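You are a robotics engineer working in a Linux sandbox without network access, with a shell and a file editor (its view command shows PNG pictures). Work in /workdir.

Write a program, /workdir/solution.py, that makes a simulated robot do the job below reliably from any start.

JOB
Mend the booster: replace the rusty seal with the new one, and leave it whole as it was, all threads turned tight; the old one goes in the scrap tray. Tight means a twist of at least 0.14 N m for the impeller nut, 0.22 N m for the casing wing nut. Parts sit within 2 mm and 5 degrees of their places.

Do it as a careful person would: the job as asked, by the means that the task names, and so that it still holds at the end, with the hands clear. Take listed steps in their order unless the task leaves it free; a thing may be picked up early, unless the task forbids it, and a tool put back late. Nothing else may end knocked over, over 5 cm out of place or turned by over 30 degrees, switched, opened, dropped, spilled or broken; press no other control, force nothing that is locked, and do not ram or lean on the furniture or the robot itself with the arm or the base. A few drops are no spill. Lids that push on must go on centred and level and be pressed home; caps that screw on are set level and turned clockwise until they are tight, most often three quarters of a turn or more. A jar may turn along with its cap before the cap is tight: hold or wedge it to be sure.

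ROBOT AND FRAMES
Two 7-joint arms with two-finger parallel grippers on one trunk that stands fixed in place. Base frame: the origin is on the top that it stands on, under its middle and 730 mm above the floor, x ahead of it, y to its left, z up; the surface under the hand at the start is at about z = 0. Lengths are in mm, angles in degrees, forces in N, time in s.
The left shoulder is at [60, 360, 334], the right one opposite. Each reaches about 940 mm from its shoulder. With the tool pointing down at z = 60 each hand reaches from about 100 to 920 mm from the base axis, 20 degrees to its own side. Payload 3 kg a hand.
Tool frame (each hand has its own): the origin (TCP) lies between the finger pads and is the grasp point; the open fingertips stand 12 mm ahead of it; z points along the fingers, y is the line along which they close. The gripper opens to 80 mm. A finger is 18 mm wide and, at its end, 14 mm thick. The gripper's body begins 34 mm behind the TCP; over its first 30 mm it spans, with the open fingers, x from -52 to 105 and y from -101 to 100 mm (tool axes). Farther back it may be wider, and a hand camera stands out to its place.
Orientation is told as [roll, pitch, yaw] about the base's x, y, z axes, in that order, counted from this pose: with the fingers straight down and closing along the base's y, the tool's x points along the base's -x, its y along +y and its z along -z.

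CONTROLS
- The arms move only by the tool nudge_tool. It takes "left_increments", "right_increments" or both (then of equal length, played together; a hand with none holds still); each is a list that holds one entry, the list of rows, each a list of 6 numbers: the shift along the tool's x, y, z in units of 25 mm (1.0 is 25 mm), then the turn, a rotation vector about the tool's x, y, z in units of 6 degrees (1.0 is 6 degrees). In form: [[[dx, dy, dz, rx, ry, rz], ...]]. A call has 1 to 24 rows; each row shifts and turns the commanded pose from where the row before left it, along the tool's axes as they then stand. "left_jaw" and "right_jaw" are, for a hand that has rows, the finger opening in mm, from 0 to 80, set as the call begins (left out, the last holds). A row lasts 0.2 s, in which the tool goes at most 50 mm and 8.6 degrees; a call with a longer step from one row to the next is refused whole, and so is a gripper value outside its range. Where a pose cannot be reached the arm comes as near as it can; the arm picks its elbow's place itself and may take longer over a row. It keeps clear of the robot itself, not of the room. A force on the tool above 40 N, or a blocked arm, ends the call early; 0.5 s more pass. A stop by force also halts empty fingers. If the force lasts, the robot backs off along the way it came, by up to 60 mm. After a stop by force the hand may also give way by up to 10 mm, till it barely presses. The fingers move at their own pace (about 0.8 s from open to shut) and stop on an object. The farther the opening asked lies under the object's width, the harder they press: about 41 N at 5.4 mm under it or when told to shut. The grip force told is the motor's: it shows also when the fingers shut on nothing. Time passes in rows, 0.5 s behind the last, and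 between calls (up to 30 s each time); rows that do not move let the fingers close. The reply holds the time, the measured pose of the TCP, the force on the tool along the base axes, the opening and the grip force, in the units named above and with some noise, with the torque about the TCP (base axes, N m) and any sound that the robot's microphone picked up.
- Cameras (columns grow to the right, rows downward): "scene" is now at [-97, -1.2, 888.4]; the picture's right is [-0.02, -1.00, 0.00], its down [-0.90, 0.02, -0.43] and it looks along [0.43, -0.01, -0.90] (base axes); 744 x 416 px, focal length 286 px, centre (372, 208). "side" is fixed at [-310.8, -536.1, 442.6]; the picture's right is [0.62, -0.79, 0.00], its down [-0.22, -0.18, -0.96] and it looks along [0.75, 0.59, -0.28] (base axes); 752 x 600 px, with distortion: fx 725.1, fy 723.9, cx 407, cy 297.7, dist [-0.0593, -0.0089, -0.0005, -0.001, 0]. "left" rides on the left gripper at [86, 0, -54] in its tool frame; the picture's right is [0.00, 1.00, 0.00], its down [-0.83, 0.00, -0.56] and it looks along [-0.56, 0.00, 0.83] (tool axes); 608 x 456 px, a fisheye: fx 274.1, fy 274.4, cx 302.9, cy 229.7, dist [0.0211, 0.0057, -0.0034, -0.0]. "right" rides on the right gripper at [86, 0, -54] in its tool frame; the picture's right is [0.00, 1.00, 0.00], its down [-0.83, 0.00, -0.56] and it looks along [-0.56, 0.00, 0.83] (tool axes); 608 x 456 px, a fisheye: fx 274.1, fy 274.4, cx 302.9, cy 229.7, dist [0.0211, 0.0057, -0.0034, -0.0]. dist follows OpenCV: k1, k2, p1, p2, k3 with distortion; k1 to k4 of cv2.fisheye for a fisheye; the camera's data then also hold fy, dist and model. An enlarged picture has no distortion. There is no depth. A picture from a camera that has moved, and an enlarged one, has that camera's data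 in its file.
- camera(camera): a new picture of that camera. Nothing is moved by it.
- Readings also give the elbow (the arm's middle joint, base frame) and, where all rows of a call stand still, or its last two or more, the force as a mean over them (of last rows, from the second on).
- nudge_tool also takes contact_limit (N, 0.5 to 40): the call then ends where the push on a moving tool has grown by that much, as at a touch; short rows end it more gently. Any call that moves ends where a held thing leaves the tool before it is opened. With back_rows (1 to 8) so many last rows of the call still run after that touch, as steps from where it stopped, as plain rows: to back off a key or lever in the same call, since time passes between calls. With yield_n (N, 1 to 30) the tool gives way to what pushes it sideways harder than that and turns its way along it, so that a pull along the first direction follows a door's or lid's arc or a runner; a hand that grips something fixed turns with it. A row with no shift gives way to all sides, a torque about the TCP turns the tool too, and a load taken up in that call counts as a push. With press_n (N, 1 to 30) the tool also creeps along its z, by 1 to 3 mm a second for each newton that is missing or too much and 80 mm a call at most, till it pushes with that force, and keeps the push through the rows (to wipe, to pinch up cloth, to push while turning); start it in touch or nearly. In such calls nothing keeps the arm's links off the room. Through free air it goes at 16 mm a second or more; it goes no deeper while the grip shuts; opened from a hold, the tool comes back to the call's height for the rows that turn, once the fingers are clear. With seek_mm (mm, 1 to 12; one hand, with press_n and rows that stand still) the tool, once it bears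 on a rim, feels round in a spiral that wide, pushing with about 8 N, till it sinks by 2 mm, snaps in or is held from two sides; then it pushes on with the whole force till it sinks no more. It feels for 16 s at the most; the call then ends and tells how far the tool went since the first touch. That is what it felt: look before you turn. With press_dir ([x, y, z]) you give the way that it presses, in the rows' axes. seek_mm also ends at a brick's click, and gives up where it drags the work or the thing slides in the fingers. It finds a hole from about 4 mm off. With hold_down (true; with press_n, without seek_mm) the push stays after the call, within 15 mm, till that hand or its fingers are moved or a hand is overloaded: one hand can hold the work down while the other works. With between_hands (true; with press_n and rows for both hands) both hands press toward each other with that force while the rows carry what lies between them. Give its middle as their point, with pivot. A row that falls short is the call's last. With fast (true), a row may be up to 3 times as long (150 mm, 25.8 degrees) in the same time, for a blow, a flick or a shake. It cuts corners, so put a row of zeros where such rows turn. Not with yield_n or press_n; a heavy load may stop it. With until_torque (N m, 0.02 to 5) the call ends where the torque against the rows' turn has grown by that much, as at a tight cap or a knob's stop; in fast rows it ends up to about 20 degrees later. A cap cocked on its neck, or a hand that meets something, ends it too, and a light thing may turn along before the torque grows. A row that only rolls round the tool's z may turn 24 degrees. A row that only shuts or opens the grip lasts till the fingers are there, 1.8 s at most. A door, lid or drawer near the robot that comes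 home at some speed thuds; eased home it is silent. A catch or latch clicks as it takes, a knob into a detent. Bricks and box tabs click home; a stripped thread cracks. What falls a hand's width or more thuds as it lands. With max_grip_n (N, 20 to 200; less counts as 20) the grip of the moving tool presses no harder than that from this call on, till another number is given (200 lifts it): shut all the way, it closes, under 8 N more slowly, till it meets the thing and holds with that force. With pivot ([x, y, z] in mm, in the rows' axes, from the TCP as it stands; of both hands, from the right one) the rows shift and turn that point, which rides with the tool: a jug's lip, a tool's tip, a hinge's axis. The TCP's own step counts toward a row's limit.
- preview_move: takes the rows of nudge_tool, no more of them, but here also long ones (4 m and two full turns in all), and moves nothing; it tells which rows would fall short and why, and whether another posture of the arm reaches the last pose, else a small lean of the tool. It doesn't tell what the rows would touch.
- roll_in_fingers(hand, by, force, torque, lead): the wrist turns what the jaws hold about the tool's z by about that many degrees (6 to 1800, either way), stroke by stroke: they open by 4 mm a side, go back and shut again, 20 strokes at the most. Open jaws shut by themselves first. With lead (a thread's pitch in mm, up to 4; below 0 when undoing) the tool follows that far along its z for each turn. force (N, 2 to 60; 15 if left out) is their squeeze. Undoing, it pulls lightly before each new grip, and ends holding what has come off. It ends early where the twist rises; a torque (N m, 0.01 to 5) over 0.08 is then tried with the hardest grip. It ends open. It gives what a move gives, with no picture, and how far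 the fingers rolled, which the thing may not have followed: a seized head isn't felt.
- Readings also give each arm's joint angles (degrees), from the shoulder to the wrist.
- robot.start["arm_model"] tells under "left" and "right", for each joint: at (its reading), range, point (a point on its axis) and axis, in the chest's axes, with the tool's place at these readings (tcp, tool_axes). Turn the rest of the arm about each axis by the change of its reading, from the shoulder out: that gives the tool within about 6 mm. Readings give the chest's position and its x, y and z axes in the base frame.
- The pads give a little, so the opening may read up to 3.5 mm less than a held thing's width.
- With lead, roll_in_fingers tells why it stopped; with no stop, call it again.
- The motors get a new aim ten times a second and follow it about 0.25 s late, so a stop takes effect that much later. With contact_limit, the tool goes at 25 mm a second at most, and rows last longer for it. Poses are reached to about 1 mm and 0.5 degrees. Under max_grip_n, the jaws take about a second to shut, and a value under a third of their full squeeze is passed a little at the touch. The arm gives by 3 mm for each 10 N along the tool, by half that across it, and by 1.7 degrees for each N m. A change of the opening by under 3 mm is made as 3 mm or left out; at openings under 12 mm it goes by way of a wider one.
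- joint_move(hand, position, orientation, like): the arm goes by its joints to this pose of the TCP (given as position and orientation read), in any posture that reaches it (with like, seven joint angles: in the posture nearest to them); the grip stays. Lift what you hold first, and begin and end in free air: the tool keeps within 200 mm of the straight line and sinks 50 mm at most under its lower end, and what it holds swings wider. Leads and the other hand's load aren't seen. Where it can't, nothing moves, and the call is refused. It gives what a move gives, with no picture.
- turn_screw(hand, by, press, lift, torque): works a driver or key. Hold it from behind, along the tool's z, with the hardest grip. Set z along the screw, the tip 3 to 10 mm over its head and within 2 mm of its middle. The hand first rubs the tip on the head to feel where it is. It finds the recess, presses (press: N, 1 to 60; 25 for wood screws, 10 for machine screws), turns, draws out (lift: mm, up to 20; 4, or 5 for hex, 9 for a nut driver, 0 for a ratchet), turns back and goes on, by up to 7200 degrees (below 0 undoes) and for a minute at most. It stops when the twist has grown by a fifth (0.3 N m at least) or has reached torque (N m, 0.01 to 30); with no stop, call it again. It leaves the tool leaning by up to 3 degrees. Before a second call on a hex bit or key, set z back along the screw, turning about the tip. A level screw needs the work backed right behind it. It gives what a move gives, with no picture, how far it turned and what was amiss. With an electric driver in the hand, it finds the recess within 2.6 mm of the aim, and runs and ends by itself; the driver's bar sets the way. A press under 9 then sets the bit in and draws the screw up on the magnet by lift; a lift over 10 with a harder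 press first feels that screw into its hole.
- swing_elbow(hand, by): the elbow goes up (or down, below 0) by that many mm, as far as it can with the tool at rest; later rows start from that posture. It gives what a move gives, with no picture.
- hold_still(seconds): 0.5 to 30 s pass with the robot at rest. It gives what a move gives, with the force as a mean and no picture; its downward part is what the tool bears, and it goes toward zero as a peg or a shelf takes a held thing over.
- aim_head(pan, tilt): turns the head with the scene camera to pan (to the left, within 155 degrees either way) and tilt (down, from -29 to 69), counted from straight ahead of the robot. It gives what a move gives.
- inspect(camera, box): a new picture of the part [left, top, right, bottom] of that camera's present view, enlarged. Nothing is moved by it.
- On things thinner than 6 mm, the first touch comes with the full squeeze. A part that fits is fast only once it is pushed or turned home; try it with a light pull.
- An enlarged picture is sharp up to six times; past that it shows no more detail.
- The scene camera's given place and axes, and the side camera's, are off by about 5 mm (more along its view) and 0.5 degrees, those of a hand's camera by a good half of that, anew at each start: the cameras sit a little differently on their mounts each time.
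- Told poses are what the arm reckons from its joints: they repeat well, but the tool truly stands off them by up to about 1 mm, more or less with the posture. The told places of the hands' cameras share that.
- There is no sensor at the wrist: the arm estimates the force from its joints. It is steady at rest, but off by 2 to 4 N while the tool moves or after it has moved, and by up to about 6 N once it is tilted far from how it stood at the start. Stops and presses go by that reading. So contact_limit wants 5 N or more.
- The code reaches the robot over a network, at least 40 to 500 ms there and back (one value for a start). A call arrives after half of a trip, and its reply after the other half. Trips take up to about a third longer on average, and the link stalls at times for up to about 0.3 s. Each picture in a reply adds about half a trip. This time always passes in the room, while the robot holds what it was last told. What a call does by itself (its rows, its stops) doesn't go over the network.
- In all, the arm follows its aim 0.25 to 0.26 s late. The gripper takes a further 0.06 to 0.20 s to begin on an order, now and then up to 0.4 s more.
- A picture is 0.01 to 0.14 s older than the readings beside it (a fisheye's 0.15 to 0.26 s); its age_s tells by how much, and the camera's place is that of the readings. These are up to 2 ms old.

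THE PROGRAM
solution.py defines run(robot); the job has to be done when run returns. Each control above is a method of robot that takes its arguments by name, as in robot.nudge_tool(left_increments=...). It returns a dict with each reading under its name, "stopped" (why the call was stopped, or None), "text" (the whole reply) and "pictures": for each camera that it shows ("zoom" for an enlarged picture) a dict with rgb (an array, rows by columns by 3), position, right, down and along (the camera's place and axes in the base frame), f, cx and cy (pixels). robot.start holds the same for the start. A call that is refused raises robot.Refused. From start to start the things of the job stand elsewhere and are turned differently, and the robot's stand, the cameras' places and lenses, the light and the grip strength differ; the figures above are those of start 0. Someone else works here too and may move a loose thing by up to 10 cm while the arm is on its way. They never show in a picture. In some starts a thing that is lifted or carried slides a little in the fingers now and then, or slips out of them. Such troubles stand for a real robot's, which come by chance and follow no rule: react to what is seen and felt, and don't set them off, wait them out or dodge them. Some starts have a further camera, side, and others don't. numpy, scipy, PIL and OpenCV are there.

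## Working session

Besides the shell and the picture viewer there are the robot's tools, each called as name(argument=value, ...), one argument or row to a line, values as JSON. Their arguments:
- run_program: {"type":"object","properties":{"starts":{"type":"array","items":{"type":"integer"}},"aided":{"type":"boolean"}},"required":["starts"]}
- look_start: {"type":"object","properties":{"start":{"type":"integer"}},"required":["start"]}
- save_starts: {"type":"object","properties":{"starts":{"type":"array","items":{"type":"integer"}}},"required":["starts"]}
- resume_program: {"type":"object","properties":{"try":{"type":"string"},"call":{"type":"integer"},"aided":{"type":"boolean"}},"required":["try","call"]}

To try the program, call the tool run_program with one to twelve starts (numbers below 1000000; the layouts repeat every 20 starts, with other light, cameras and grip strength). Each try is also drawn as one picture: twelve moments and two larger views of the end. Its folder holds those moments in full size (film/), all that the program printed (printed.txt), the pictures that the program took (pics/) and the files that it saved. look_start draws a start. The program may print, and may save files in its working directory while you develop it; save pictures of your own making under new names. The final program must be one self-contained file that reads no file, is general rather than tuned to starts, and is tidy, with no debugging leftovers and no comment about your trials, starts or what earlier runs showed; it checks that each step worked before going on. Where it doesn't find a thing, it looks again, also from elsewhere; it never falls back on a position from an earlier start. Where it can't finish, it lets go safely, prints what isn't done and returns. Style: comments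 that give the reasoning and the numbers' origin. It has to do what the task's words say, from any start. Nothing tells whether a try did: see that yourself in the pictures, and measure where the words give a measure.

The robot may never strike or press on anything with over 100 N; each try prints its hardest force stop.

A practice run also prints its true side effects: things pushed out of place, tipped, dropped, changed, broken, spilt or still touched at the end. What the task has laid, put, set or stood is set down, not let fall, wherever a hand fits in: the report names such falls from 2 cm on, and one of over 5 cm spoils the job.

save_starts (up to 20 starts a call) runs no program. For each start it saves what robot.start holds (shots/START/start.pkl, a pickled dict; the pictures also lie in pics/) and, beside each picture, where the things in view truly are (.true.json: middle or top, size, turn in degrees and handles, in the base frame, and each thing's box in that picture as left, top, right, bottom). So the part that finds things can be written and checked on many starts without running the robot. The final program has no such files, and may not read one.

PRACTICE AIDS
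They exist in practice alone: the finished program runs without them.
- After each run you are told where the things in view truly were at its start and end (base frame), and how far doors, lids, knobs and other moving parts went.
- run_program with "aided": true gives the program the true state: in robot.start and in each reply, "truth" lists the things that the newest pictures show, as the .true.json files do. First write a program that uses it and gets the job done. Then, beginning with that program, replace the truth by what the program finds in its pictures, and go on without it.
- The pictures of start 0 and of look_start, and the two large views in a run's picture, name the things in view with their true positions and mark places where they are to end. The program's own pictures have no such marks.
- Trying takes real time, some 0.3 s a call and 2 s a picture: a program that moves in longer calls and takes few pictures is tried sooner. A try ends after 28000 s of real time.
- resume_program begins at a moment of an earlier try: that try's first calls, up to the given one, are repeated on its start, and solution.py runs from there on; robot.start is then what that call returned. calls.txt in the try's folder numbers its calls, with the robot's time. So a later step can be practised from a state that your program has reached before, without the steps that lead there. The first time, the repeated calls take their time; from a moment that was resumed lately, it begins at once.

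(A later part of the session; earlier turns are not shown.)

```bash
cd /workdir && cat src/10_head.py src/20_arm.py src/70_hand.py
```

```text
"""Replace the rusty shaft seal of the booster pump.

The leaflet shows the stack on the upright motor: seal, spacer, impeller and impeller nut on the
shaft, and the casing over them, held by two wing nuts. The pump is fixed to the bench, so the right
arm does all the work and the left one keeps out of its way.

Lengths are in mm, angles in degrees, forces in N and torques in N m, in the base frame unless said
otherwise. A hand's pose is [x, y, z, yaw, lean]. A thing's `where` is [x, y, z, yaw, tilt about x,
tilt about y], taken at the middle of its foot. The parts' sizes were measured in enlarged pictures.
"""
import contextlib
import functools
import itertools
import math
import operator
from dataclasses import dataclass
from typing import Callable

import cv2
import numpy as np
from scipy.optimize import least_squares
from scipy.spatial.transform import Rotation

FIRST = operator.itemgetter(0)  # entries are ranked by the score that they begin with


class Trouble(Exception):
    """A step can't be finished."""


class Mishap(Trouble):
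    """A step went wrong in a way that another try may mend."""


def spin(degrees):
    """Rotation about the vertical."""
    c, s = math.cos(math.radians(degrees)), math.sin(math.radians(degrees))
    return np.array([[c, -s, 0.0], [s, c, 0.0], [0.0, 0.0, 1.0]])


def wrap(degrees, period=360.0):
    """The equivalent angle that lies nearest to zero."""
    return (degrees + period / 2) % period - period / 2


def gap(a, b):
    """Distance seen from above."""
    return math.hypot(a[0] - b[0], a[1] - b[1])


def bearing(origin, point):
    return math.degrees(math.atan2(point[1] - origin[1], point[0] - origin[0]))


def upright(point, z=0.0, yaw=0.0):
    return np.array([point[0], point[1], z, yaw, 0.0, 0.0])


# ------------------------------------------------------------------ the arms

DOWN = np.diag([-1.0, 1.0, -1.0])  # tool axes at roll = pitch = yaw = 0
FINGERTIP = 12.4  # the fingertips' lead over the TCP
WRIST = 207.0  # from the TCP back to the wrist's bend, by the arm's model
FOLDED = 305.0  # with the wrist nearer to its shoulder, seen from above, the elbow swings out and down
STRETCHED = 785.0  # the farthest that the wrist gets with the hand pointing down
TRAVEL = 215.0  # TCP height at which the empty hand passes over the pump, even with its casing askew
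STILL = [[0.0] * 6]  # a row that doesn't move
SWING, ROLL = 7.5, 23.0  # a row may turn by 8.6, or by 24 if only about the fingers' own axis


def tool_axes(yaw, lean=0.0):
    """Tool axes as columns. A positive lean moves the wrist toward the camera's side."""
    return spin(yaw) @ DOWN @ Rotation.from_euler('y', -lean, degrees=True).as_matrix()


def pose(point, z, yaw, lean=0.0):
    return np.array([point[0], point[1], z, yaw, lean], float)


def backed(target, distance):
    """The pose drawn back along its own fingers."""
    return target - np.append(tool_axes(*target[3:])[:, 2] * distance, [0, 0])


def aloft(target, height=TRAVEL):
    """The pose drawn back to that height, or straight up if the fingers lie too flat for that."""
    rise = max(height - target[2], 0)
    if abs(target[4]) > 42:
        return target + [0, 0, rise, 0, 0]
    return backed(target, rise / math.cos(math.radians(target[4])))


def between(start, targets, step, turn=SWING):
    """Poses from `start` through the targets, at most `step` mm and `turn` degrees apart."""
    poses = []
    for target in targets:
        change = target - start
        count = math.ceil(max(np.linalg.norm(change[:3]) / step, np.linalg.norm(change[3:]) / turn))
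        poses += [start + change * (i + 1) / count for i in range(count)]
        start = target
    return poses or [start]


class Arm:
    """One arm. Rows are relative to a commanded pose that can't be read, so it is tracked in `aim`."""

    def __init__(self, robot, side):
        self.robot, self.side = robot, side
        self.shoulder = np.array(robot.start['arm_model'][side]['point'][0][:2])
        self.read(robot.start)
        self.rebase()

    def read(self, reply):
        self.position = np.array(reply[self.side + '_position'], float)
        angles = reply[self.side + '_orientation']
        self.axes = Rotation.from_euler('xyz', angles, degrees=True).as_matrix() @ DOWN
        self.force = np.array(reply[self.side + '_ft_force'], float)
        self.twist = reply[self.side + '_moment'][2]
        self.opening = reply[self.side + '_opening']
        self.elbow = np.array(reply[self.side + '_elbow'], float)
        self.joints = reply[self.side + '_joint angles']
        self.stop = reply['stopped'] or ''

    def measured(self):
        """The hand's pose. Its yaw counts on past 180, as the last joint does."""
        closing = self.axes[:, 1]
        yaw = math.degrees(math.atan2(-closing[0], closing[1]))
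        lean = -math.degrees(math.asin(self.axes[2, 0]))
        rough = bearing(self.shoulder, self.position) - self.joints[6]
        return np.array([*self.position, rough + wrap(yaw - rough), lean])

    def rebase(self):
        """Take the measured pose for the commanded one: true in free air and after a stop."""
        self.aim, self.aim_axes = self.measured(), self.axes

    def middle_yaw(self, point):
        """The hand's yaw over a point when the last joint is mid-range; it has 164 either way."""
        return bearing(self.shoulder, point) + 45

    def span(self, there):
        """From the shoulder to the wrist, seen from above."""
        return gap(backed(there, WRIST), self.shoulder)

    def can_lean(self, point, yaw, lean):
        """Low over the bench the wrist is about straight, so it can't lean toward the shoulder."""
        return not lean or abs(wrap(yaw + 180 * (lean > 0) - bearing(self.shoulder, point))) <= 140

    def unfolded(self, there):
        """The pose moved straight away from the shoulder, as far as the elbow needs to stay up."""
        outward = spin(bearing(self.shoulder, backed(there, WRIST)))[:, 0]
        return there + [*outward * max(FOLDED + 3 - self.span(there), 0), 0, 0]

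    def rows(self, poses):
        """The steps to these poses, in the robot's units of 25 mm and 6 degrees."""
        rows, axes, place = [], self.aim_axes, self.aim[:3]
        for there in poses:
            turned = tool_axes(*there[3:])
            turn = Rotation.from_matrix(axes.T @ turned).as_rotvec(degrees=True)
            rows.append([*(axes.T @ (there[:3] - place) / 25), *(turn / 6)])
            axes, place = turned, there[:3]
        return np.array(rows).tolist()

    def play(self, rows, jaw=None, **options):
        """Send rows, 24 to a call. False if they were cut short."""
        if jaw is not None:
            options[self.side + '_jaw'] = float(np.clip(jaw, 0, 80))
        for i in range(0, len(rows), 24):
            options[self.side + '_increments'] = [rows[i:i + 24]]
            reply = self.robot.nudge_tool(**options)
            self.read(reply)
            if 'out of reach' in reply['text'] and not self.stop:
                self.stop = 'out of reach'
            if "on the row's line" in self.stop:  # a touch; it is only ever sought straight ahead
                ahead = self.aim_axes @ rows[i][:3] / np.linalg.norm(rows[i][:3])
                self.aim[:3] += ahead * (ahead @ (self.position - self.aim[:3]))
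            elif self.stop:
                self.rebase()
            if self.stop:
                return False
        return True

    def go(self, *targets, step=40.0, rest=0, jaw=None, **options):
        """Move through the poses and stand for `rest` rows. False if stopped on the way."""
        rows = self.rows(between(self.aim, targets, step))
        arrived = self.play(rows + STILL * rest, jaw, **options)
        if arrived:
            self.aim, self.aim_axes = targets[-1].copy(), tool_axes(*targets[-1][3:])
        return arrived

    def twirl(self, *moves, jaw=None, lead_in=(), **options):
        """Make moves (rows, turn, rise) about and along the fingers' own axis. False if stopped."""
        rows = [[0.0, 0.0, -rise / count / 25, 0.0, 0.0, -turn / count / 6]
                for count, turn, rise in moves for _ in range(count)]
        arrived = self.play([*lead_in, *np.array(rows).tolist()], jaw, **options)
        if arrived:
            _, turn, rise = np.sum(moves, axis=0)
            self.aim = self.aim + [*(-rise * self.aim_axes[:, 2]), turn, 0]
            self.aim_axes = self.aim_axes @ spin(-turn)
        return arrived

    def settle(self, target):
        """Go to a near pose in free air and take out the tracking's drift."""
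        for _ in range(3):
            if not self.go(target, step=10, rest=1):
                return False
            self.trim(0.7)
            if np.abs(self.position - target[:3]).max() < 0.4:
                break
        return True

    def trim(self, gain):
        """In free air, put a share of the miss down to drift; the rest is the arm's scatter of 0.3 mm."""
        self.aim[:3] += gain * (self.position - self.aim[:3])

    def raised(self, rise):
        return self.aim + [0, 0, rise, 0, 0]

    def jaws(self, opening):
        self.play(STILL, opening)

    def raise_elbow(self):
        """Left to itself the elbow drifts sideways, and the forearm would sweep where it isn't expected."""
        aside = ((self.elbow[:2] - self.shoulder) @ spin(bearing(self.shoulder, self.position))[:2, :2])[1]
        if abs(aside) > 25:
            self.read(self.robot.swing_elbow(hand=self.side, by=200))

    def untwist(self):
        """With the upper arm upright, joints 1 and 3 can wind against each other unseen."""
        turn = Rotation.from_matrix(tool_axes(*self.aim[3:]) @ DOWN).as_euler('xyz', degrees=True)
        for _ in range(3):
            if abs(self.joints[2]) < 75:
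                return
            like = self.joints + np.sign(self.joints[2]) * np.array([60, 0, -60, 0, 0, 0, 0])
            try:
                self.read(self.robot.joint_move(hand=self.side, position=self.aim[:3].tolist(),
                                                orientation=turn.tolist(), like=like.tolist()))
            except self.robot.Refused:
                return  # a wound posture still works; it only leaves less range
            self.rebase()

    def can_reach(self, *targets):
        """The robot's own verdict on a way; it knows its joints, its trunk and the other arm."""
        poses = between(self.aim, targets, 10, 3)
        if not all(min(FOLDED, self.span(self.aim) - 1) <= self.span(there) <= STRETCHED for there in poses):
            return False
        picks = np.linspace(len(poses) - 1, 0, 24, endpoint=False)[::-1]  # one call's worth
        rows = self.rows(poses[round(i)] for i in picks)
        reply = self.robot.preview_move(**{self.side + '_increments': [rows]})
        return 'every row is in reach' in reply['text']


# ------------------------------------------------------------------ finding and handling

SEEN = 0.55  # share of an outline on edges from which a part counts as found
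LEANS = (0, 12, 24, 35, -12, -24, 40)
SLANTS = (0, 12, 24, 35, -15, -30, -45)  # leans for what has fallen
ASIDES = (0, -10, 10, -20, 20)  # how far a finger may draw it in
THINNEST = 2.0  # a wing is 4 thick, and the pads give


def stilt(lean):
    """How high the TCP has to stay over a top: the hand's lowest corner is a fingertip's or the bracket's."""
    corners = np.array([(9, 0, FINGERTIP), (-9, 0, FINGERTIP), (105, 0, -57), (-52, 0, -43)])
    return (-corners @ tool_axes(0, lean)[2] + [0, 0, 3, 3]).max()


def grip_height(part, lean):
    return max(part.grip + 9.5 * abs(math.sin(math.radians(lean))), stilt(lean))


class Hand:
    """Finds, takes and sets down parts with the right arm.

    `hold` is the held part's foot in the tool's axes, then the part's yaw less the hand's, and the
    lean at which the part hangs upright.
    """

    def __init__(self, robot):
        self.robot = robot
        self.arm = Arm(robot, 'right')
        self.camera = HandCamera(robot, self.arm)
        self.bench = Bench(self.arm.shoulder)
        self.held = self.hold = None

    # -- moving

    def height(self):
        """Of the TCP on its ways. A part is carried just over the studs, so that it can't fall far."""
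        part = self.held
        return STUD_TOP + 15 + part.grip + part.fallen * part.radius / 2 if part else TRAVEL

    def move(self, *targets, **options):
        """As Arm.go, with an eye on the held part: without it the fingers shut further."""
        part, arrived = self.held, self.arm.go(*targets, **options)
        if part and self.arm.opening < (THINNEST if part.fallen else part.width - 3):
            self.held, part.where, part.fallen = None, upright(self.arm.position), True
            self.arm.jaws(part.jaw)  # they may have shut on the shaft
            raise Mishap(f'the {part.name} slipped out of the fingers')
        return arrived

    def follow(self, legs, **options):
        """Go through lists of poses, and set the elbow right after each. False if stopped."""
        for leg in legs:
            if not self.move(*leg, rest=1, **options):
                return False
            self.arm.raise_elbow()
        return True

    def rise(self):
        if self.arm.aim[2] < self.height() - 5:
            self.arm.raise_elbow()
            if not self.follow([[aloft(self.arm.aim, self.height())]]):
                raise Mishap(f'the arm was stopped as it rose ({self.arm.stop})')
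        if not self.held:
            self.arm.untwist()

    def sink(self, target, **options):
        """Go down 60 at a time, since the elbow drifts most there. False if stopped."""
        return self.follow([[stage] for stage in between(self.arm.aim, [target], 60)], **options)

    def travel(self, target, jaw=None):
        """Go to a pose by a free way, the last of it, downward, at half speed."""
        arm = self.arm
        self.rise()
        boxes = hand_boxes(max(arm.opening, jaw or 0), self.held)
        way = self.way(aloft(target, self.height()), boxes, self.bench.cloud())
        if way is None:
            self.bench.barred.append(target)
            raise Mishap('the hand finds no free way')
        if not (self.follow([way], jaw=jaw) and (target[2] >= way[-1][2] or self.sink(target, step=20))):
            self.bench.barred.append(target)
            raise Mishap(f'the arm was stopped on its way ({arm.stop})')
        arm.trim(0.6)

    def way(self, target, boxes, cloud, margin=0):
        """Up, across and down along the fingers; by way of the pump, or over the leaflet, if need be."""
        low = self.height()
        start, end = aloft(self.arm.aim, low), aloft(target, low)
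        over_pump = pose(self.bench.pump, low, (start[3] + end[3]) / 2)
        least = min(0, margin, self.bench.clearance([start], boxes, cloud) - 1)
        for z, stops in itertools.product(sorted({low, low + 18, TRAVEL, 290, 350}), ([], [over_pump])):
            corners = [pose(there, max(there[2], z), *there[3:]) for there in (start, *stops, end)]
< truncated lines 343-461 >
...   if where is None:
            part.where = self.hunt(part)
            if np.hypot(*part.where[4:]) < 15 and part.where[2] < 8 and gap(part.where, self.bench.tray) > 60:
                where = self.sight(part, upright(part.where), 4, 180)
        part.fallen = where is None
        part.where = part.where if part.fallen else where

    def find_tray(self):
        """Look where the tray was, and then ever farther round that place."""
        last = self.bench.tray[:3]
        for station in [last] + sorted(self.bench.stations(last, 150), key=lambda spot: gap(spot, last)):
            if self.hover(station, anew=station is not last):
                score, where = spot_tray(self.camera.look(station, 190), station, 130)
                if score > SPOTTED:
                    self.bench.tray = where
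                    return
        raise Trouble("the scrap tray isn't to be seen")

    # -- taking

    def grips(self, part, leans):
        """Poses for taking a part off the bench. Held as it was set down, it goes back turned as it was."""
        where, best = part.where, None if part.home is None else part.home[3]
        skews = (0, -9, 9, -18, 18, -27, 27) if part.side else (0,)  # wings have 29 of play in the fingers
        for lean, skew in itertools.product(leans, skews):
            for yaw in self.yaws(where, where[3] + skew, part.period or 5, best):
                yield pose(where, where[2] + grip_height(part, lean), yaw, lean)

    def choose_grip(self, part, cloud):
        """Upright if possible, or None. The boxes and balls err on the big side, so at a pinch 2 will do."""
        for leans, margin in (([0], ROOMY), (LEANS, MARGIN), (LEANS, 2)):
            target = self.choose(self.grips(part, leans), hand_boxes(part.jaw), cloud, margin)
            if target is not None:
                return target
        return None

    def grasp(self, part, target):
        """Come down round a part whose place is known, and shut. True if it is in the fingers."""
        arm = self.arm
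        if not (arm.settle(backed(target, min(part.height, 25) + FINGERTIP + 3 - min(part.grip, 15)))
                and arm.go(target, step=3, contact_limit=8)):
            return False
        arm.jaws(0)
        if abs(arm.opening - part.width) > 2:
            arm.jaws(part.jaw)
            return False
        hand = arm.measured()
        offset = (part.where[:3] - hand[:3]) @ tool_axes(*hand[3:])
        self.hold = np.array([offset[0], 0.0, offset[2], part.where[3] - hand[3], hand[4]])
        self.held, part.where = part, None
        return True

    def take(self, part):
        """Take a part off the bench, with the hand upright.

        From a cramped place it is first fetched out with a leaning hand. It may be moved at any
        time, so the hand looks again on its way down.
        """
        for attempt in range(7):
            target = self.stand(part)
            if target[4]:
                self.reserve(part, target[4])
            elif part.home is None:
                part.home = target
            self.travel(backed(target, 50), jaw=part.jaw)
            where = self.sight(part, part.where, 4, 10)
            if where is not None:
                target[:2], target[3] = where[:2], target[3] + wrap(where[3] - part.where[3], 180)
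                part.where = where
            if where is not None and self.grasp(part, target):
                if not target[4]:
                    return
                self.park()
            elif attempt:  # then something may be in the way of the camera or the fingers
                self.bench.barred.append(target)
        raise Trouble(f"the {part.name} couldn't be taken")

    def stand(self, part):
        """See to it that a part stands on the bench with room to be taken. Returns the pose for that."""
        for _ in range(7):
            self.find(part)
            target = None if part.fallen else self.choose_grip(part, self.bench.cloud(part))
            if target is not None and (not target[4] or self.has_home(part, target[4])):
                return target
            self.salvage(part)
        raise Trouble(f"the {part.name} couldn't be stood upright")

    # -- picking up what has fallen

    def pinch(self, part, yaw, lean):
        """A grip on a part as it lies: the pose, the part's width in it, and how poor it is, in degrees."""
        axes = tool_axes(yaw, lean)
        points = hull(part) @ axes
        flanks = [points[side * points[:, 1] > (side * points[:, 1]).max() - 1] for side in (-1, 1)]
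        left, right = (flank.mean(0) for flank in flanks)
        skew = math.degrees(math.acos((right - left)[1] / np.linalg.norm(right - left)))
        # The tips go 7 past the flanks. If the bench stops them, their low corner takes the part.
        tcp, lowest = (left + right) / 2 - [0, 0, FINGERTIP - 7], (points @ axes[2]).min() + stilt(lean)
        tcp[0] -= np.sign(lean) * np.clip(lowest - tcp @ axes[2], 0, 4.5)
        tcp[2] += max(lowest - tcp @ axes[2], 0) / axes[2, 2]
        reaches = [(flank - tcp).T for flank in flanks]
        bite = min(np.minimum(FINGERTIP - z, 9 - np.abs(x)).max() for x, _, z in reaches)
        flaw = 2 * skew + np.interp(bite, (1, 3, 5), (99, 10, 0))  # the last 3 of a fingertip are rounded
        return np.array([*axes @ tcp, yaw, lean]), np.ptp(points[:, 1]), flaw

    def rescues(self, part):
        """Ways to pick up a part: (pose, width, leans needed where it is set down). The best come first.

        From 12 degrees any part rocks gently onto its foot. From over 42 it may fall back, so then
        there must be room to take it again with the opposite lean.
        """
        top, ways = attitude(part.where)[:, 2], []
        for yaw, lean in itertools.product(self.yaws(part.where, bearing((0, 0), top), 10), SLANTS):
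            target, width, flaw = self.pinch(part, yaw, lean)
            for final in SLANTS + (-55, -63) if flaw < 45 and self.arm.can_lean(target, yaw, lean) else ():
                upness = tool_axes(yaw, final)[2] @ tool_axes(yaw, lean).T @ top
                tilt = math.degrees(math.acos(np.clip(abs(upness) if part.reversible else upness, -1, 1)))
                leans = (final,) if tilt < 42 else (final, 24 if final <= 0 else -45)
                awkward = 0.2 * (abs(lean) + abs(final)) + stilt(final) / 2  # let go high, it bounces
                cost = np.interp(tilt, (12, 42, 43, 180), (12, 42, 80, 150)) + awkward + flaw
                ways.append((cost, target, width, leans))
        return [way[1:] for way in sorted(ways, key=FIRST)]

    def choose_rescue(self, part):
        """The best of these ways that there is room for, with the opening to use.

        At a pinch the hand stands aside and one finger draws the part in. Last, it uses up what the
        boxes and balls are oversize by, most with low things: it goes down by feel, so a touch stops it.
        """
        ways, bore = self.rescues(part), hull(part).mean(0)[:2]  # the shaft may be in that
        cloud, slim = (each[np.linalg.norm(each[:, :2] - bore, axis=1) > 6]
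                       for each in (self.bench.cloud(part), self.bench.cloud(part, slim=True)))
        slim[slim[:, 2] + slim[:, 3] < 30, 3] -= 3
        has_home = functools.cache(self.has_home)
        for slack, asides, near, margin in ((12, [0], cloud, MARGIN), (8, ASIDES, cloud, 0),
                                            (6, ASIDES, slim, -5.5)):
            tried = set()
            for (centred, width, leans), aside in itertools.product(ways, asides):
                target = centred + [*aside * spin(centred[3])[:, 1], 0, 0]
                jaw = width + slack + 2 * abs(aside)
                if jaw > 80 or tuple(target) in tried:
                    continue
                if self.choose([target], hand_boxes(jaw), near, margin) is None:
                    tried.add(tuple(target))
                elif has_home(part, *leans):
                    return target, width, jaw, leans
        raise Trouble(f'the hand has no room to take the {part.name}')

    def salvage(self, part):
        """Pick up a part however it lies, and set it down in the open, turned toward upright."""
        arm = self.arm
        part.fallen, part.home = True, None
        target, width, jaw, leans = self.choose_rescue(part)
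        self.reserve(part, *leans)
        self.travel(aloft(target), jaw=jaw)
        self.sink(backed(target, -1.5), step=2, contact_limit=8)
        # Fingers that slid over the part would wedge it against the bench, so at first they stop short.
        for opening in (width - 6, 0):
            if arm.position[2] < target[2] + 8 and arm.opening > width - 5:
                arm.jaws(opening)
        if not width - 5 < arm.opening < width + 3:
            self.bench.barred.append(target)
            self.let_go(jaw)
            return
        hand, turned, last = arm.measured(), tool_axes(0, leans[0]), part.where
        hanging = (np.vstack([hull(part), last[:3]]) - hand[:3]) @ tool_axes(*hand[3:]) @ turned.T
        foot = np.array([*hanging.mean(0)[:2], min(hanging[:, 2].min(), -stilt(leans[0]))])
        self.held, self.hold, part.where = part, np.array([*(foot @ turned), 0, leans[0]]), None
        if not on_bench(last) and not self.move(arm.raised(STUD_TOP + 10 - last[2]), step=4):  # off its shaft
            self.release(last)
            raise Mishap(f'the {part.name} is caught on the pump')
        self.park()
        part.home = None

    # -- holding

    def carried(self):
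        """Where the held part should be."""
        hand = self.arm.measured()
        foot = hand[:3] + tool_axes(*hand[3:]) @ self.hold[:3]
        return upright(foot, foot[2], hand[3] + self.hold[3])

    def bring(self, where, yaw, tilt=0.0):
        """The hand's pose that puts the held part's foot at `where`."""
        lean = self.hold[4] + tilt
        return np.array([*(where[:3] - tool_axes(yaw, lean) @ self.hold[:3]), yaw, lean])

    def has_slid(self):
        """True if the held part's outline isn't within 1.7 of where it should be, as the camera sees it."""
        part, expected = self.held, self.carried()
        view = self.camera.look(expected[:3] + [0, 0, part.grip * 0.6], part.radius + 12)
        strokes = outline_at(view, part, expected)
        turns = range(-30, 31, 6) if part.side else [0]  # wings have play between the fingers
        best = search(view, strokes, [expected + [0, 0, 0, turn, 0, 0] for turn in turns], grid(1, 0.5), 0.4)
        where, share = refine(view, strokes, best[1], np.diag([1, 1, 1, 3, 2, 2]))
        expected[3] = where[3]
        found, due = (view.project(placed(strokes, there).mean(1)) for there in (where, expected))
        return share < 0.45 or np.sqrt(((found - due) ** 2).sum(1).mean()) > 1.7 * view.scale(where[:3])

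    # -- setting down

    def set_down(self, target):
        """Lower the held part till it touches, with the hand near that pose; let go and draw back."""
        self.travel(aloft(target, target[2] + 25))
        if self.move(target + [0, 0, 6, 0, 0], step=3, contact_limit=8):
            self.move(target - [0, 0, 4, 0, 0], step=1, contact_limit=6)
        foot = self.carried()
        self.release(upright(foot, 0, foot[3]))

    def release(self, where):
        part, self.held = self.held, None
        part.where = where
        self.let_go(max(part.jaw, self.arm.opening + 8))

    def let_go(self, jaw):
        self.arm.jaws(jaw)
        self.arm.go(aloft(self.arm.aim, self.arm.aim[2] + 30), step=15)
        self.arm.rebase()

    def is_bare(self, home, radius):
        """True if nothing over 4 mm wide lies there; the cracks between the planks are narrower."""
        spot = np.append(home[:2], 0)
        if not self.hover(spot):
            return False
        view = self.camera.look(spot, radius + 10)
        x, y = np.meshgrid(*[np.arange(-radius, radius, 1.5)] * 2)
        wood = sample(view.paint('wood'), view.project(spot + np.dstack([x, y, 0 * x])))
        other = (wood < 0.5) & (np.hypot(x, y) < radius)
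        return cv2.erode(other.astype(np.uint8), np.ones((3, 3), np.uint8)).sum() < 6

    def suits(self, part, home, cloud, leans=(), room=MARGIN):
        """True if there is room for the hand at that home, upright and with these leans.

        A fallen part that is being turned over doesn't stay, so it needs less room. A wing nut is
        turned over about the line of its wings, and then has to be taken at right angles to that.
        """
        boxes, passing = hand_boxes(part.jaw, part), part.fallen and any(leans)
        poses = [pose(home, grip_height(part, lean), home[3], lean) for lean in {0, *leans}]
        if passing and not all(self.arm.can_lean(home, home[3], lean) for lean in leans):
            return False
        needs = [[there] for there in poses]
        if part.fallen and part.side:
            needs.append([pose(home, part.grip, yaw) for yaw in self.yaws(home, home[3] + 90, 180)])
        return (self.bench.clearance(poses, boxes, cloud) >= (MARGIN if passing else room)
                and (passing or not self.bench.hinders(part, home, room))
                and all(self.choose(either, boxes, cloud, 0) is not None for either in needs))

    def homes(self, part, *leans, rooms=(ROOMY, MARGIN)):
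        """Poses for setting a part aside, at places 40 or more apart. The roomy ones come first."""
        cloud, found = self.bench.cloud(part, homes=True), []
        for room, spot in itertools.product(rooms, self.bench.free_spots(part)):
            if all(gap(spot, other) >= 40 for other in found):
                poses = (pose(spot, part.grip, yaw) for yaw in self.yaws(spot, period=10)[:24])
                home = next((there for there in poses if self.suits(part, there, cloud, leans, room)), None)
                if home is not None:
                    found.append(home)
                    yield home

    def has_home(self, part, *leans):
        return next(self.homes(part, *leans), None) is not None

    def reserve(self, part, *leans):
        """See that nothing else lies at a part's home, or else find it another."""
        planned = part.home is not None and self.suits(part, part.home, self.bench.cloud(part), leans)
        for home in itertools.chain([part.home] if planned else [], self.homes(part, *leans)):
            lies_there = part.where is not None and gap(part.where, home) < 2 * part.radius
            if lies_there or self.is_bare(home, part.radius + 15):
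                part.home = home
                return
        raise Trouble(f'there is no free place for the {part.name}')

    def park(self):
        part = self.held
        if part.home is None or self.bench.bars(self.bring(upright(part.home), part.home[3])):
            self.reserve(part, round(self.hold[4]))
        self.set_down(self.bring(upright(part.home), part.home[3]))
```

```bash
cd /workdir && cat dev/spyjob.py && cat dev/devtools.py
```

```text
# dev: log every fit against the truth, and fall back on the truth
TN = {'left wing nut': 'casing wing nut', 'right wing nut': 'casing wing nut', 'casing': 'blue booster casing', 'impeller nut': 'impeller nut',
      'impeller': 'closed pump impeller', 'spacer': 'white seal spacer', 'rusty seal': 'rusty seal', 'new seal': 'new seal'}
SPY = None; CAP = 1e9
def true_where(part, near, seen=True):
    ts = (SPY.seen if seen else SPY.truth).get(TN[part.name], [])
    if not ts: return None
    t = min(ts, key=lambda t: gap(t['centre'], near))
    yaw = t["yaw"] + (0 if "wing" in part.name else 90)
    c = np.array(t['centre'], float)
    if part.name == 'casing': c += spin(yaw) @ [11.3, 0, 0]
    return np.array([c[0], c[1], t['foot_top_z'][0], yaw, t.get('tilt', 0), 0])
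def note_fit(kind, part, where, share, guess):
    t = true_where(part, guess)
    SPY.pics[-1].update(kind=kind, part=part.name, where=list(map(float, where)), guess=list(map(float, guess)), share=share, true=None if t is None else t.tolist(), error=list(map(float, JOB.camera.error)), wood=None if JOB.camera.wood is None else list(map(float, JOB.camera.wood)))
    json.dump(SPY.pics, open('pics.json', 'w'))
    log('FIT', kind, part.name, where, 'share %.2f' % share, 'guess', np.round(where - guess, 1), 'true', t)
    return t
_fit = fit
def fit(view, part, guess, shifts, step, turn):
    where, share = _fit(view, part, guess, shifts, step, turn)
    note_fit('pump' if shifts[:, 2].any() else 'fit%d' % round(np.abs(shifts).max()), part, where, share, guess)
    return where, share
_persist = Job.persist
def persist(self, step, *parts):
    for part in parts: log('STEP', step.__name__, part.name, SPY.n); save_state(self, 'state_%s_%s.pkl' % (step.__name__, part.name.replace(' ', '_')))
    self.step_n = SPY.n
    return _persist(self, step, *parts)
Job.persist = persist
def print(*a):
    builtins.print(*a); log('PRINT', *a)
_slide = Hand.has_slid
def has_slid(self):
    r = _slide(self)
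    note_fit('held', self.held, self.carried(), float(r), self.carried()); log('SLIDE', r)
    return r
Hand.has_slid = has_slid
_is_bare = Hand.is_bare
def is_bare(self, spot, radius):
    r = _is_bare(self, spot, radius); SPY.pics[-1].update(kind='bare', where=list(map(float, spot)), radius=radius); json.dump(SPY.pics, open('pics.json', 'w')); log('BARE', spot, r); return r
Hand.is_bare = is_bare
_share = Job.share_bench
def share_bench(self, seal):
    _share(self, seal); log('HOMES', *[(p.name, p.home) for p in PARTS], seal.pickup)
Job.share_bench = share_bench
_ff = fit_fallen
def fit_fallen(views, part, guess, reach):
    if SPY.n > getattr(JOB, 'step_n', 0) + CAP: raise Trouble('DEV CAP')
    where, share = _ff(views, part, guess, reach)
    note_fit('fallen', part, where, share, upright(guess, guess[2]))
    log('FALLEN middle', where[:3] + attitude(where)[:, 2] * part.height / 2, 'tilt', float(np.hypot(*where[4:])))
    return where, share
_ch = Hand.choose_rescue
def choose_rescue(self, part):
    save_state(self, 'state_hold_%d.pkl' % SPY.n)
    r = _ch(self, part); log('HOLD', part.name, *r); builtins.print('salvage', part.name, 'tilt %.0f lean %.0f' % (np.hypot(*part.where[4:]), r[0][4]), r[3], SPY.n); return r
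Hand.choose_rescue = choose_rescue
def dev_job(robot):
    global SPY, JOB
    SPY = Spy(robot); JOB = Job(SPY); return JOB
def save_state(job, name='state.pkl'):
    pickle.dump(dict(error=job.camera.error, wood=job.camera.wood, lens=dict(job.camera.lens, rgb=np.zeros(np.shape(job.camera.lens['rgb'])[:2] + (0,), np.uint8)), mount=job.camera.mount, offset=job.camera.offset, pump=job.bench.pump, tray=job.bench.tray, leaflet=job.bench.leaflet, walls=job.bench.walls,
                     parts=[(p.where, p.home) for p in PARTS], lost=[p.fallen for p in PARTS], pickup=NEW_SEAL.pickup, aim=job.arm.aim, n=SPY.n, held=PARTS.index(job.held) if job.held else None, hold=job.hold), open(name, 'wb'))
def load_job(robot):
    global SPY, JOB
    import base64, zlib
    s = min(pickle.loads(zlib.decompress(base64.b64decode(STATE))), key=lambda s: np.linalg.norm(s['aim'][:3] - robot.start['right_position']))
    SPY = Spy(robot)
    SPY.start = dict(robot.start, arm_model={'right': {'point': [[60, -360, 0]]}, 'left': {'point': [[60, 360, 0]]}}, pictures={'right': s['lens']})
    JOB = job = Job(SPY)
    c = job.camera; c.error, c.wood, c.mount, c.offset = s['error'], s['wood'], s['mount'], s['offset']
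    b = job.bench; b.pump, b.tray, b.leaflet = s['pump'], s['tray'], s['leaflet']; b.walls = s.get('walls', s['pump'][:2] + [438, 600])
    for p, (w, h) in zip(PARTS, s['parts']): p.where, p.home = w, h
    NEW_SEAL.pickup = s.get('pickup')
    for p, l in zip(PARTS, s.get('lost', [])): p.fallen = l
    if s.get('held') is not None: job.held, job.hold = PARTS[s['held']], s['hold']
    for k, v in s.get('more', {}).items(): setattr(job, k, v)
    job.arm.aim = s['aim'].copy(); job.arm.rebase()
    return job


# ---- development only
import builtins, json, pickle
_log = open('log.txt', 'w')
def log(*a):
    builtins.print(*[np.round(x, 2) if isinstance(x, (np.ndarray, float)) else x for x in a], file=_log, flush=True)
np.set_printoptions(suppress=True, linewidth=200)
def extra(rep):
    return ' | '.join(l for l in rep['text'].split('\n') if not l.startswith(('time_s','left_','right_','chest ','head pan','left joints','right joints','stops so far','stopped in','hardest press')))
class Spy:
    def __init__(s, robot):
        s.r = robot; s.start = robot.start; s.Refused = robot.Refused; s.n = 0; s.truth = {}; s.note(robot.start); s.pics = []
    def note(s, rep):
        seen = {}
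        for t in rep.get('truth', []) or []: seen.setdefault(t['name'], []).append(t)
        s.truth.update(seen); s.seen = seen
    def __getattr__(s, name):
        def call(**kw):
            s.n += 1
            rep = getattr(s.r, name)(**kw)
            if rep.get('pictures'):
                s.note(rep)
                log('  #%d %s %s' % (s.n, name, kw.get('camera')))
                s.pics.append({'n': s.n, 'tag': getattr(Spy, 'tag', ''), 'truth': rep.get('truth'), 'cam': kw.get('camera'), 'box': kw.get('box'),
                               'read': {k: v for k, v in rep.items() if k.startswith(('left_', 'right_'))},
                               'pic': [{k: (np.asarray(v).tolist() if k != 'model' else v) for k, v in p.items() if k != 'rgb'} for p in rep['pictures'].values()][0]})
                json.dump(s.pics, open('pics.json', 'w'))
            elif name == 'preview_move':
                log('  #%d preview' % s.n, rep['text'][:300].replace('\n', ' | '))
            else:
                h = 'left' if 'left_increments' in kw or kw.get('hand') == 'left' else 'right'
                o = {k: v for k, v in kw.items() if 'incr' not in k}
                log('  #%d t%.0f' % (s.n, rep['time_s']), name[:5], h[0], len(kw.get(h + '_increments', [[]])[0]), ' '.join('%s=%s' % (k.replace(h + '_', ''), v) for k, v in o.items()), rep[h + '_position'], rep[h + '_orientation'], 'F', rep[h + '_ft_force'], 'Mz', rep[h + '_moment'][2], 'op', rep[h + '_opening'], 'g', rep[h + '_gripper_force'], 'q', [round(q) for q in rep[h + '_joint angles']], 'el', [round(q) for q in rep[h + '_elbow']], (rep["stopped"] or "")[14:].replace("the force on the tool changed by as much as was asked","TOUCH").replace("the commanded pose","cmd").replace(" (right hand)","")[:150], extra(rep)[:250])
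            return rep
        return call
```

resume_program(
  try="060_start489",
  call=184,
  aided=true,
)

```text
start 489: the program ran to its end; ended at 668 s after 185 calls; force stops 0; side effects: none; picture: runs/065_start489/film.png
truly, at the start (base frame, mm): new seal middle [253.0, 170.0, 8.0], turned -162.0 degrees; closed pump impeller middle [255.0, 40.0, 113.0], turned -90.0 degrees; blue booster casing middle [243.0, 40.0, 116.0], turned -90.0 degrees; impeller nut middle [255.0, 40.0, 125.0], turned -90.0 degrees; casing wing nut middle [255.0, 98.0, 137.0], turned -90.0 degrees; casing wing nut middle [255.0, -18.0, 137.0], turned -90.0 degrees; scrap tray top [253.0, -102.0, 4.0], turned 93.0 degrees; booster pump leaflet middle [546.0, -22.0, 133.0], turned -89.0 degrees; scrap tray middle [253.0, -102.0, 13.0], turned 93.0 degrees
truly, at the end (base frame, mm): new seal middle [253.0, 170.0, 8.0], turned -162.0 degrees; closed pump impeller middle [255.0, 40.0, 113.0], turned -91.0 degrees; blue booster casing middle [383.0, -339.0, 34.0], turned -40.0 degrees; impeller nut middle [255.0, 40.0, 125.0], turned -109.0 degrees; casing wing nut middle [151.0, -45.0, 10.0], turned 171.0 degrees; casing wing nut middle [390.0, -30.0, 10.0], turned -171.0 degrees; scrap tray top [253.0, -102.0, 4.0], turned 93.0 degrees; scrap tray middle [253.0, -102.0, 13.0], turned 93.0 degrees; booster pump leaflet middle [546.0, -22.0, 133.0], turned -89.0 degrees
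[[-90.0], [-90.0]] seen -0.0 held 0.12 open -0.14 diff 0.26 [0.15 0.2  0.06 0.08 0.08 0.13 0.11 0.11] [-0.17 -0.17 -0.24 -0.17 -0.11 -0.12 -0.07 -0.07] op 18.4
[[-100.0], [-90.0]] seen -0.0 held 0.46 open 0.01 diff 0.45 [0.36 0.56 0.55 0.52 0.52 0.37 0.33 0.46] [ 0.09  0.01  0.02  0.03  0.    0.05 -0.01 -0.12] op 19.6
[[-103.0], [-91.0]] seen -0.0 held 0.20 open -0.01 diff 0.21 [0.29 0.2  0.11 0.22 0.16 0.24 0.15 0.2 ] [-0.09 -0.07 -0.01 -0.01 -0.02  0.04  0.05  0.  ] op 19.8
[[-104.0], [-91.0]] seen -0.0 held 0.25 open -0.12 diff 0.37 [0.33 0.4  0.27 0.28 0.13 0.27 0.22 0.07] [-0.22 -0.16 -0.16 -0.16 -0.05 -0.05 -0.1  -0.08] op 19.9
[[-105.0], [-91.0]] seen -0.0 held 0.25 open 0.04 diff 0.21 [0.28 0.27 0.27 0.3  0.34 0.08 0.26 0.19] [-0.01  0.01  0.02  0.05  0.05  0.11  0.07  0.02] op 19.9
[[-107.0], [-91.0]] seen -0.0 held 0.29 open -0.03 diff 0.33 [0.22 0.37 0.48 0.31 0.2  0.33 0.18 0.25] [-0.15 -0.17 -0.13 -0.02  0.05  0.03  0.03  0.09] op 19.8
[[-108.0], [-91.0]] seen -0.0 held 0.20 open -0.16 diff 0.36 [0.29 0.34 0.27 0.32 0.14 0.07 0.01 0.12] [-0.26 -0.22 -0.15 -0.14 -0.15 -0.13 -0.14 -0.12] op 19.8
```

```bash
cd /workdir && sed -n 85,215p src/70_hand.py
```

```text
        """Up, across and down along the fingers; by way of the pump, or over the leaflet, if need be."""
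        low = self.height()
        start, end = aloft(self.arm.aim, low), aloft(target, low)
        over_pump = pose(self.bench.pump, low, (start[3] + end[3]) / 2)
        least = min(0, margin, self.bench.clearance([start], boxes, cloud) - 1)
        for z, stops in itertools.product(sorted({low, low + 18, TRAVEL, 290, 350}), ([], [over_pump])):
            corners = [pose(there, max(there[2], z), *there[3:]) for there in (start, *stops, end)]
            across = map(self.arm.unfolded, between(start, corners, 40))
            way = [start, *across, end, target]
            room = self.bench.clearance(between(start, way, 20, 12), boxes, cloud)
            if room > least and self.arm.can_reach(*way):
                return way
        return None

    def choose(self, targets, boxes, cloud, margin):
        """The first of the poses that the hand can get to with that much room to spare, or None."""
        for target in targets:
            if (self.arm.span(target) >= FOLDED + 3 and not self.bench.bars(target)
                    and self.bench.clearance([target], boxes, cloud) >= margin
                    and self.way(target, boxes, cloud, margin)):
                return target
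        return None

    def yaws(self, point, phase=0.0, period=15.0, best=None):
        """The hand's yaws over a point that equal `phase`; first those near `best`, or easy for the wrist."""
        middle = self.arm.middle_yaw(point)
        yaws = middle + wrap(phase - middle, period) + np.arange(-360, 361, period)
        best = middle if best is None else best
        return sorted(yaws[abs(yaws - middle) <= 150], key=lambda yaw: abs(yaw - best))

    def hover(self, point, anew=False):
        """Go where the camera sees a point, as nearly over it as can be. False if there is no such place.

        With `anew` the camera moves by 110 or more, which is base enough to tell depth.
        """
        def lens(there):
            return there[:3] + tool_axes(*there[3:]) @ self.camera.offset

        def sees(there):  # over 45 degrees off the lens's axis, enlarged pictures are smeared
            ray = (point[:3] - lens(there)) @ tool_axes(*there[3:])
            return (ray @ self.camera.mount['along'] > 0.7 * np.linalg.norm(ray)
                    and not (anew and gap(lens(there), lens(self.arm.aim)) < 110))

        # The camera looks back under the hand, so it should be on the side away from the pump.
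        outward = bearing(point, self.bench.pump)
        targets = (pose(place, self.height(), yaw) for place in np.linspace(point[:2], self.bench.pump[:2], 5)
                   for yaw in sorted(self.yaws(place, period=30), key=lambda yaw: abs(wrap(yaw - outward))))
        boxes = hand_boxes(self.arm.opening, self.held)
        target = self.choose(filter(sees, targets), boxes, self.bench.cloud(), MARGIN)
        if target is not None:
            self.travel(target)
        return target is not None

    # -- finding

    def sight(self, part, guess, reach, turn):
        """Look closely for a part near a guess, from where the hand is. Returns its pose or None."""
        view = self.camera.look(guess[:3] + [0, 0, part.height / 2], part.radius + reach + 10)
        where, share = fit(view, part, guess, grid(reach, 0.5), 0.5, turn)
        return where if share >= SEEN else None

    def scan(self, part, middle):
        """The same as far as someone may move it. That picture is coarse, so likenesses get a second look."""
        view = self.camera.look(middle[:3], part.radius + 120)
        shifts = grid(110, 1.8)
        known = [other.where for other in PARTS if other is not part and other.where is not None]
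        for _ in range(3):
            for where in known:
                shifts = shifts[np.linalg.norm(middle[:2] + shifts[:, :2] - where[:2], axis=1) > 18]
            likeness, share = fit(view, part, middle, shifts, 1.8, 180)
            where = self.sight(part, likeness, 5, 15) if share > SEEN else None
            if where is not None:
                return where
            known = [likeness]
        return None

    def two_views(self, point, radius):
        """Pictures of a place from two sides, or none if the hand can't get there."""
        views = []
        with contextlib.suppress(Mishap):
            while len(views) < 2 and self.hover(point, anew=bool(views)):
                views.append(self.camera.look(point, radius))
        return views if len(views) == 2 else []

    def suspects(self, part):
        """Places where a fallen part's middle may be: likely ones ever farther round, then doubtful ones."""
        bench, level, doubtful = self.bench, max((part.height + part.width) / 4, 10), []
        last, top = upright(part.where, level)[:3], bench.pump[:3] + [0, 0, 120]
        # Over the pump it is mostly caught by the tip of its own shaft or stud.
        yield upright(bench.seat(part), 140 if part.side else 123)[:3] if gap(last, top) < 70 else last
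        stations = [top] + bench.stations(last, 115)
        for station in sorted(stations, key=lambda spot: gap(spot, last) - spot[2] / 2):
            if station is top:
                radius, shifts = 100, np.concatenate([grid(75, 3) + [0, 0, z] for z in range(-30, 31, 5)])
            else:
                radius, shifts = 130, grid(110, 2.5)
            places, views = bench.vacant(station + shifts, part), self.two_views(station, radius)
            if not views or not len(places):
                continue
            for rank, (score, place) in enumerate(blobs(views, part, places)):
                if score > 0.28 and rank < 4:
                    yield place
                else:
                    doubtful.append((score, place))
        for _, place in sorted(doubtful, key=FIRST, reverse=True)[:40]:
            yield place

    def hunt(self, part):
        """The pose of a part that may lie anywhere and anyhow."""
        reach, tried = 20 if part.radius > 20 else 10, []  # how far a patch of colour may be off its middle
        for place in self.suspects(part):
            if all(np.linalg.norm(place - other) > reach / 2 for other in tried):
                tried.append(place)
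                views = self.two_views(place, min(part.radius, 42) + reach + 8)
                where, share = fit_fallen(views, part, place, reach) if views else (None, 0)
                if share >= part.proof and not self.bench.explains(part, where):
                    return where
        raise Trouble(f"the {part.name} isn't to be seen anywhere")

    def find(self, part):
        """Look where the part stood and round that place; hunt for it if it isn't there or has fallen."""
        last, where = upright(part.where, 0, part.where[3]), None
        if not part.fallen and on_bench(part.where) and self.hover(last):
            where = self.sight(part, last, 15, 30)
            where = self.scan(part, last) if where is None else where
        if where is None:
            part.where = self.hunt(part)
            if np.hypot(*part.where[4:]) < 15 and part.where[2] < 8 and gap(part.where, self.bench.tray) > 60:
                where = self.sight(part, upright(part.where), 4, 180)
        part.fallen = where is None
        part.where = part.where if part.fallen else where
```

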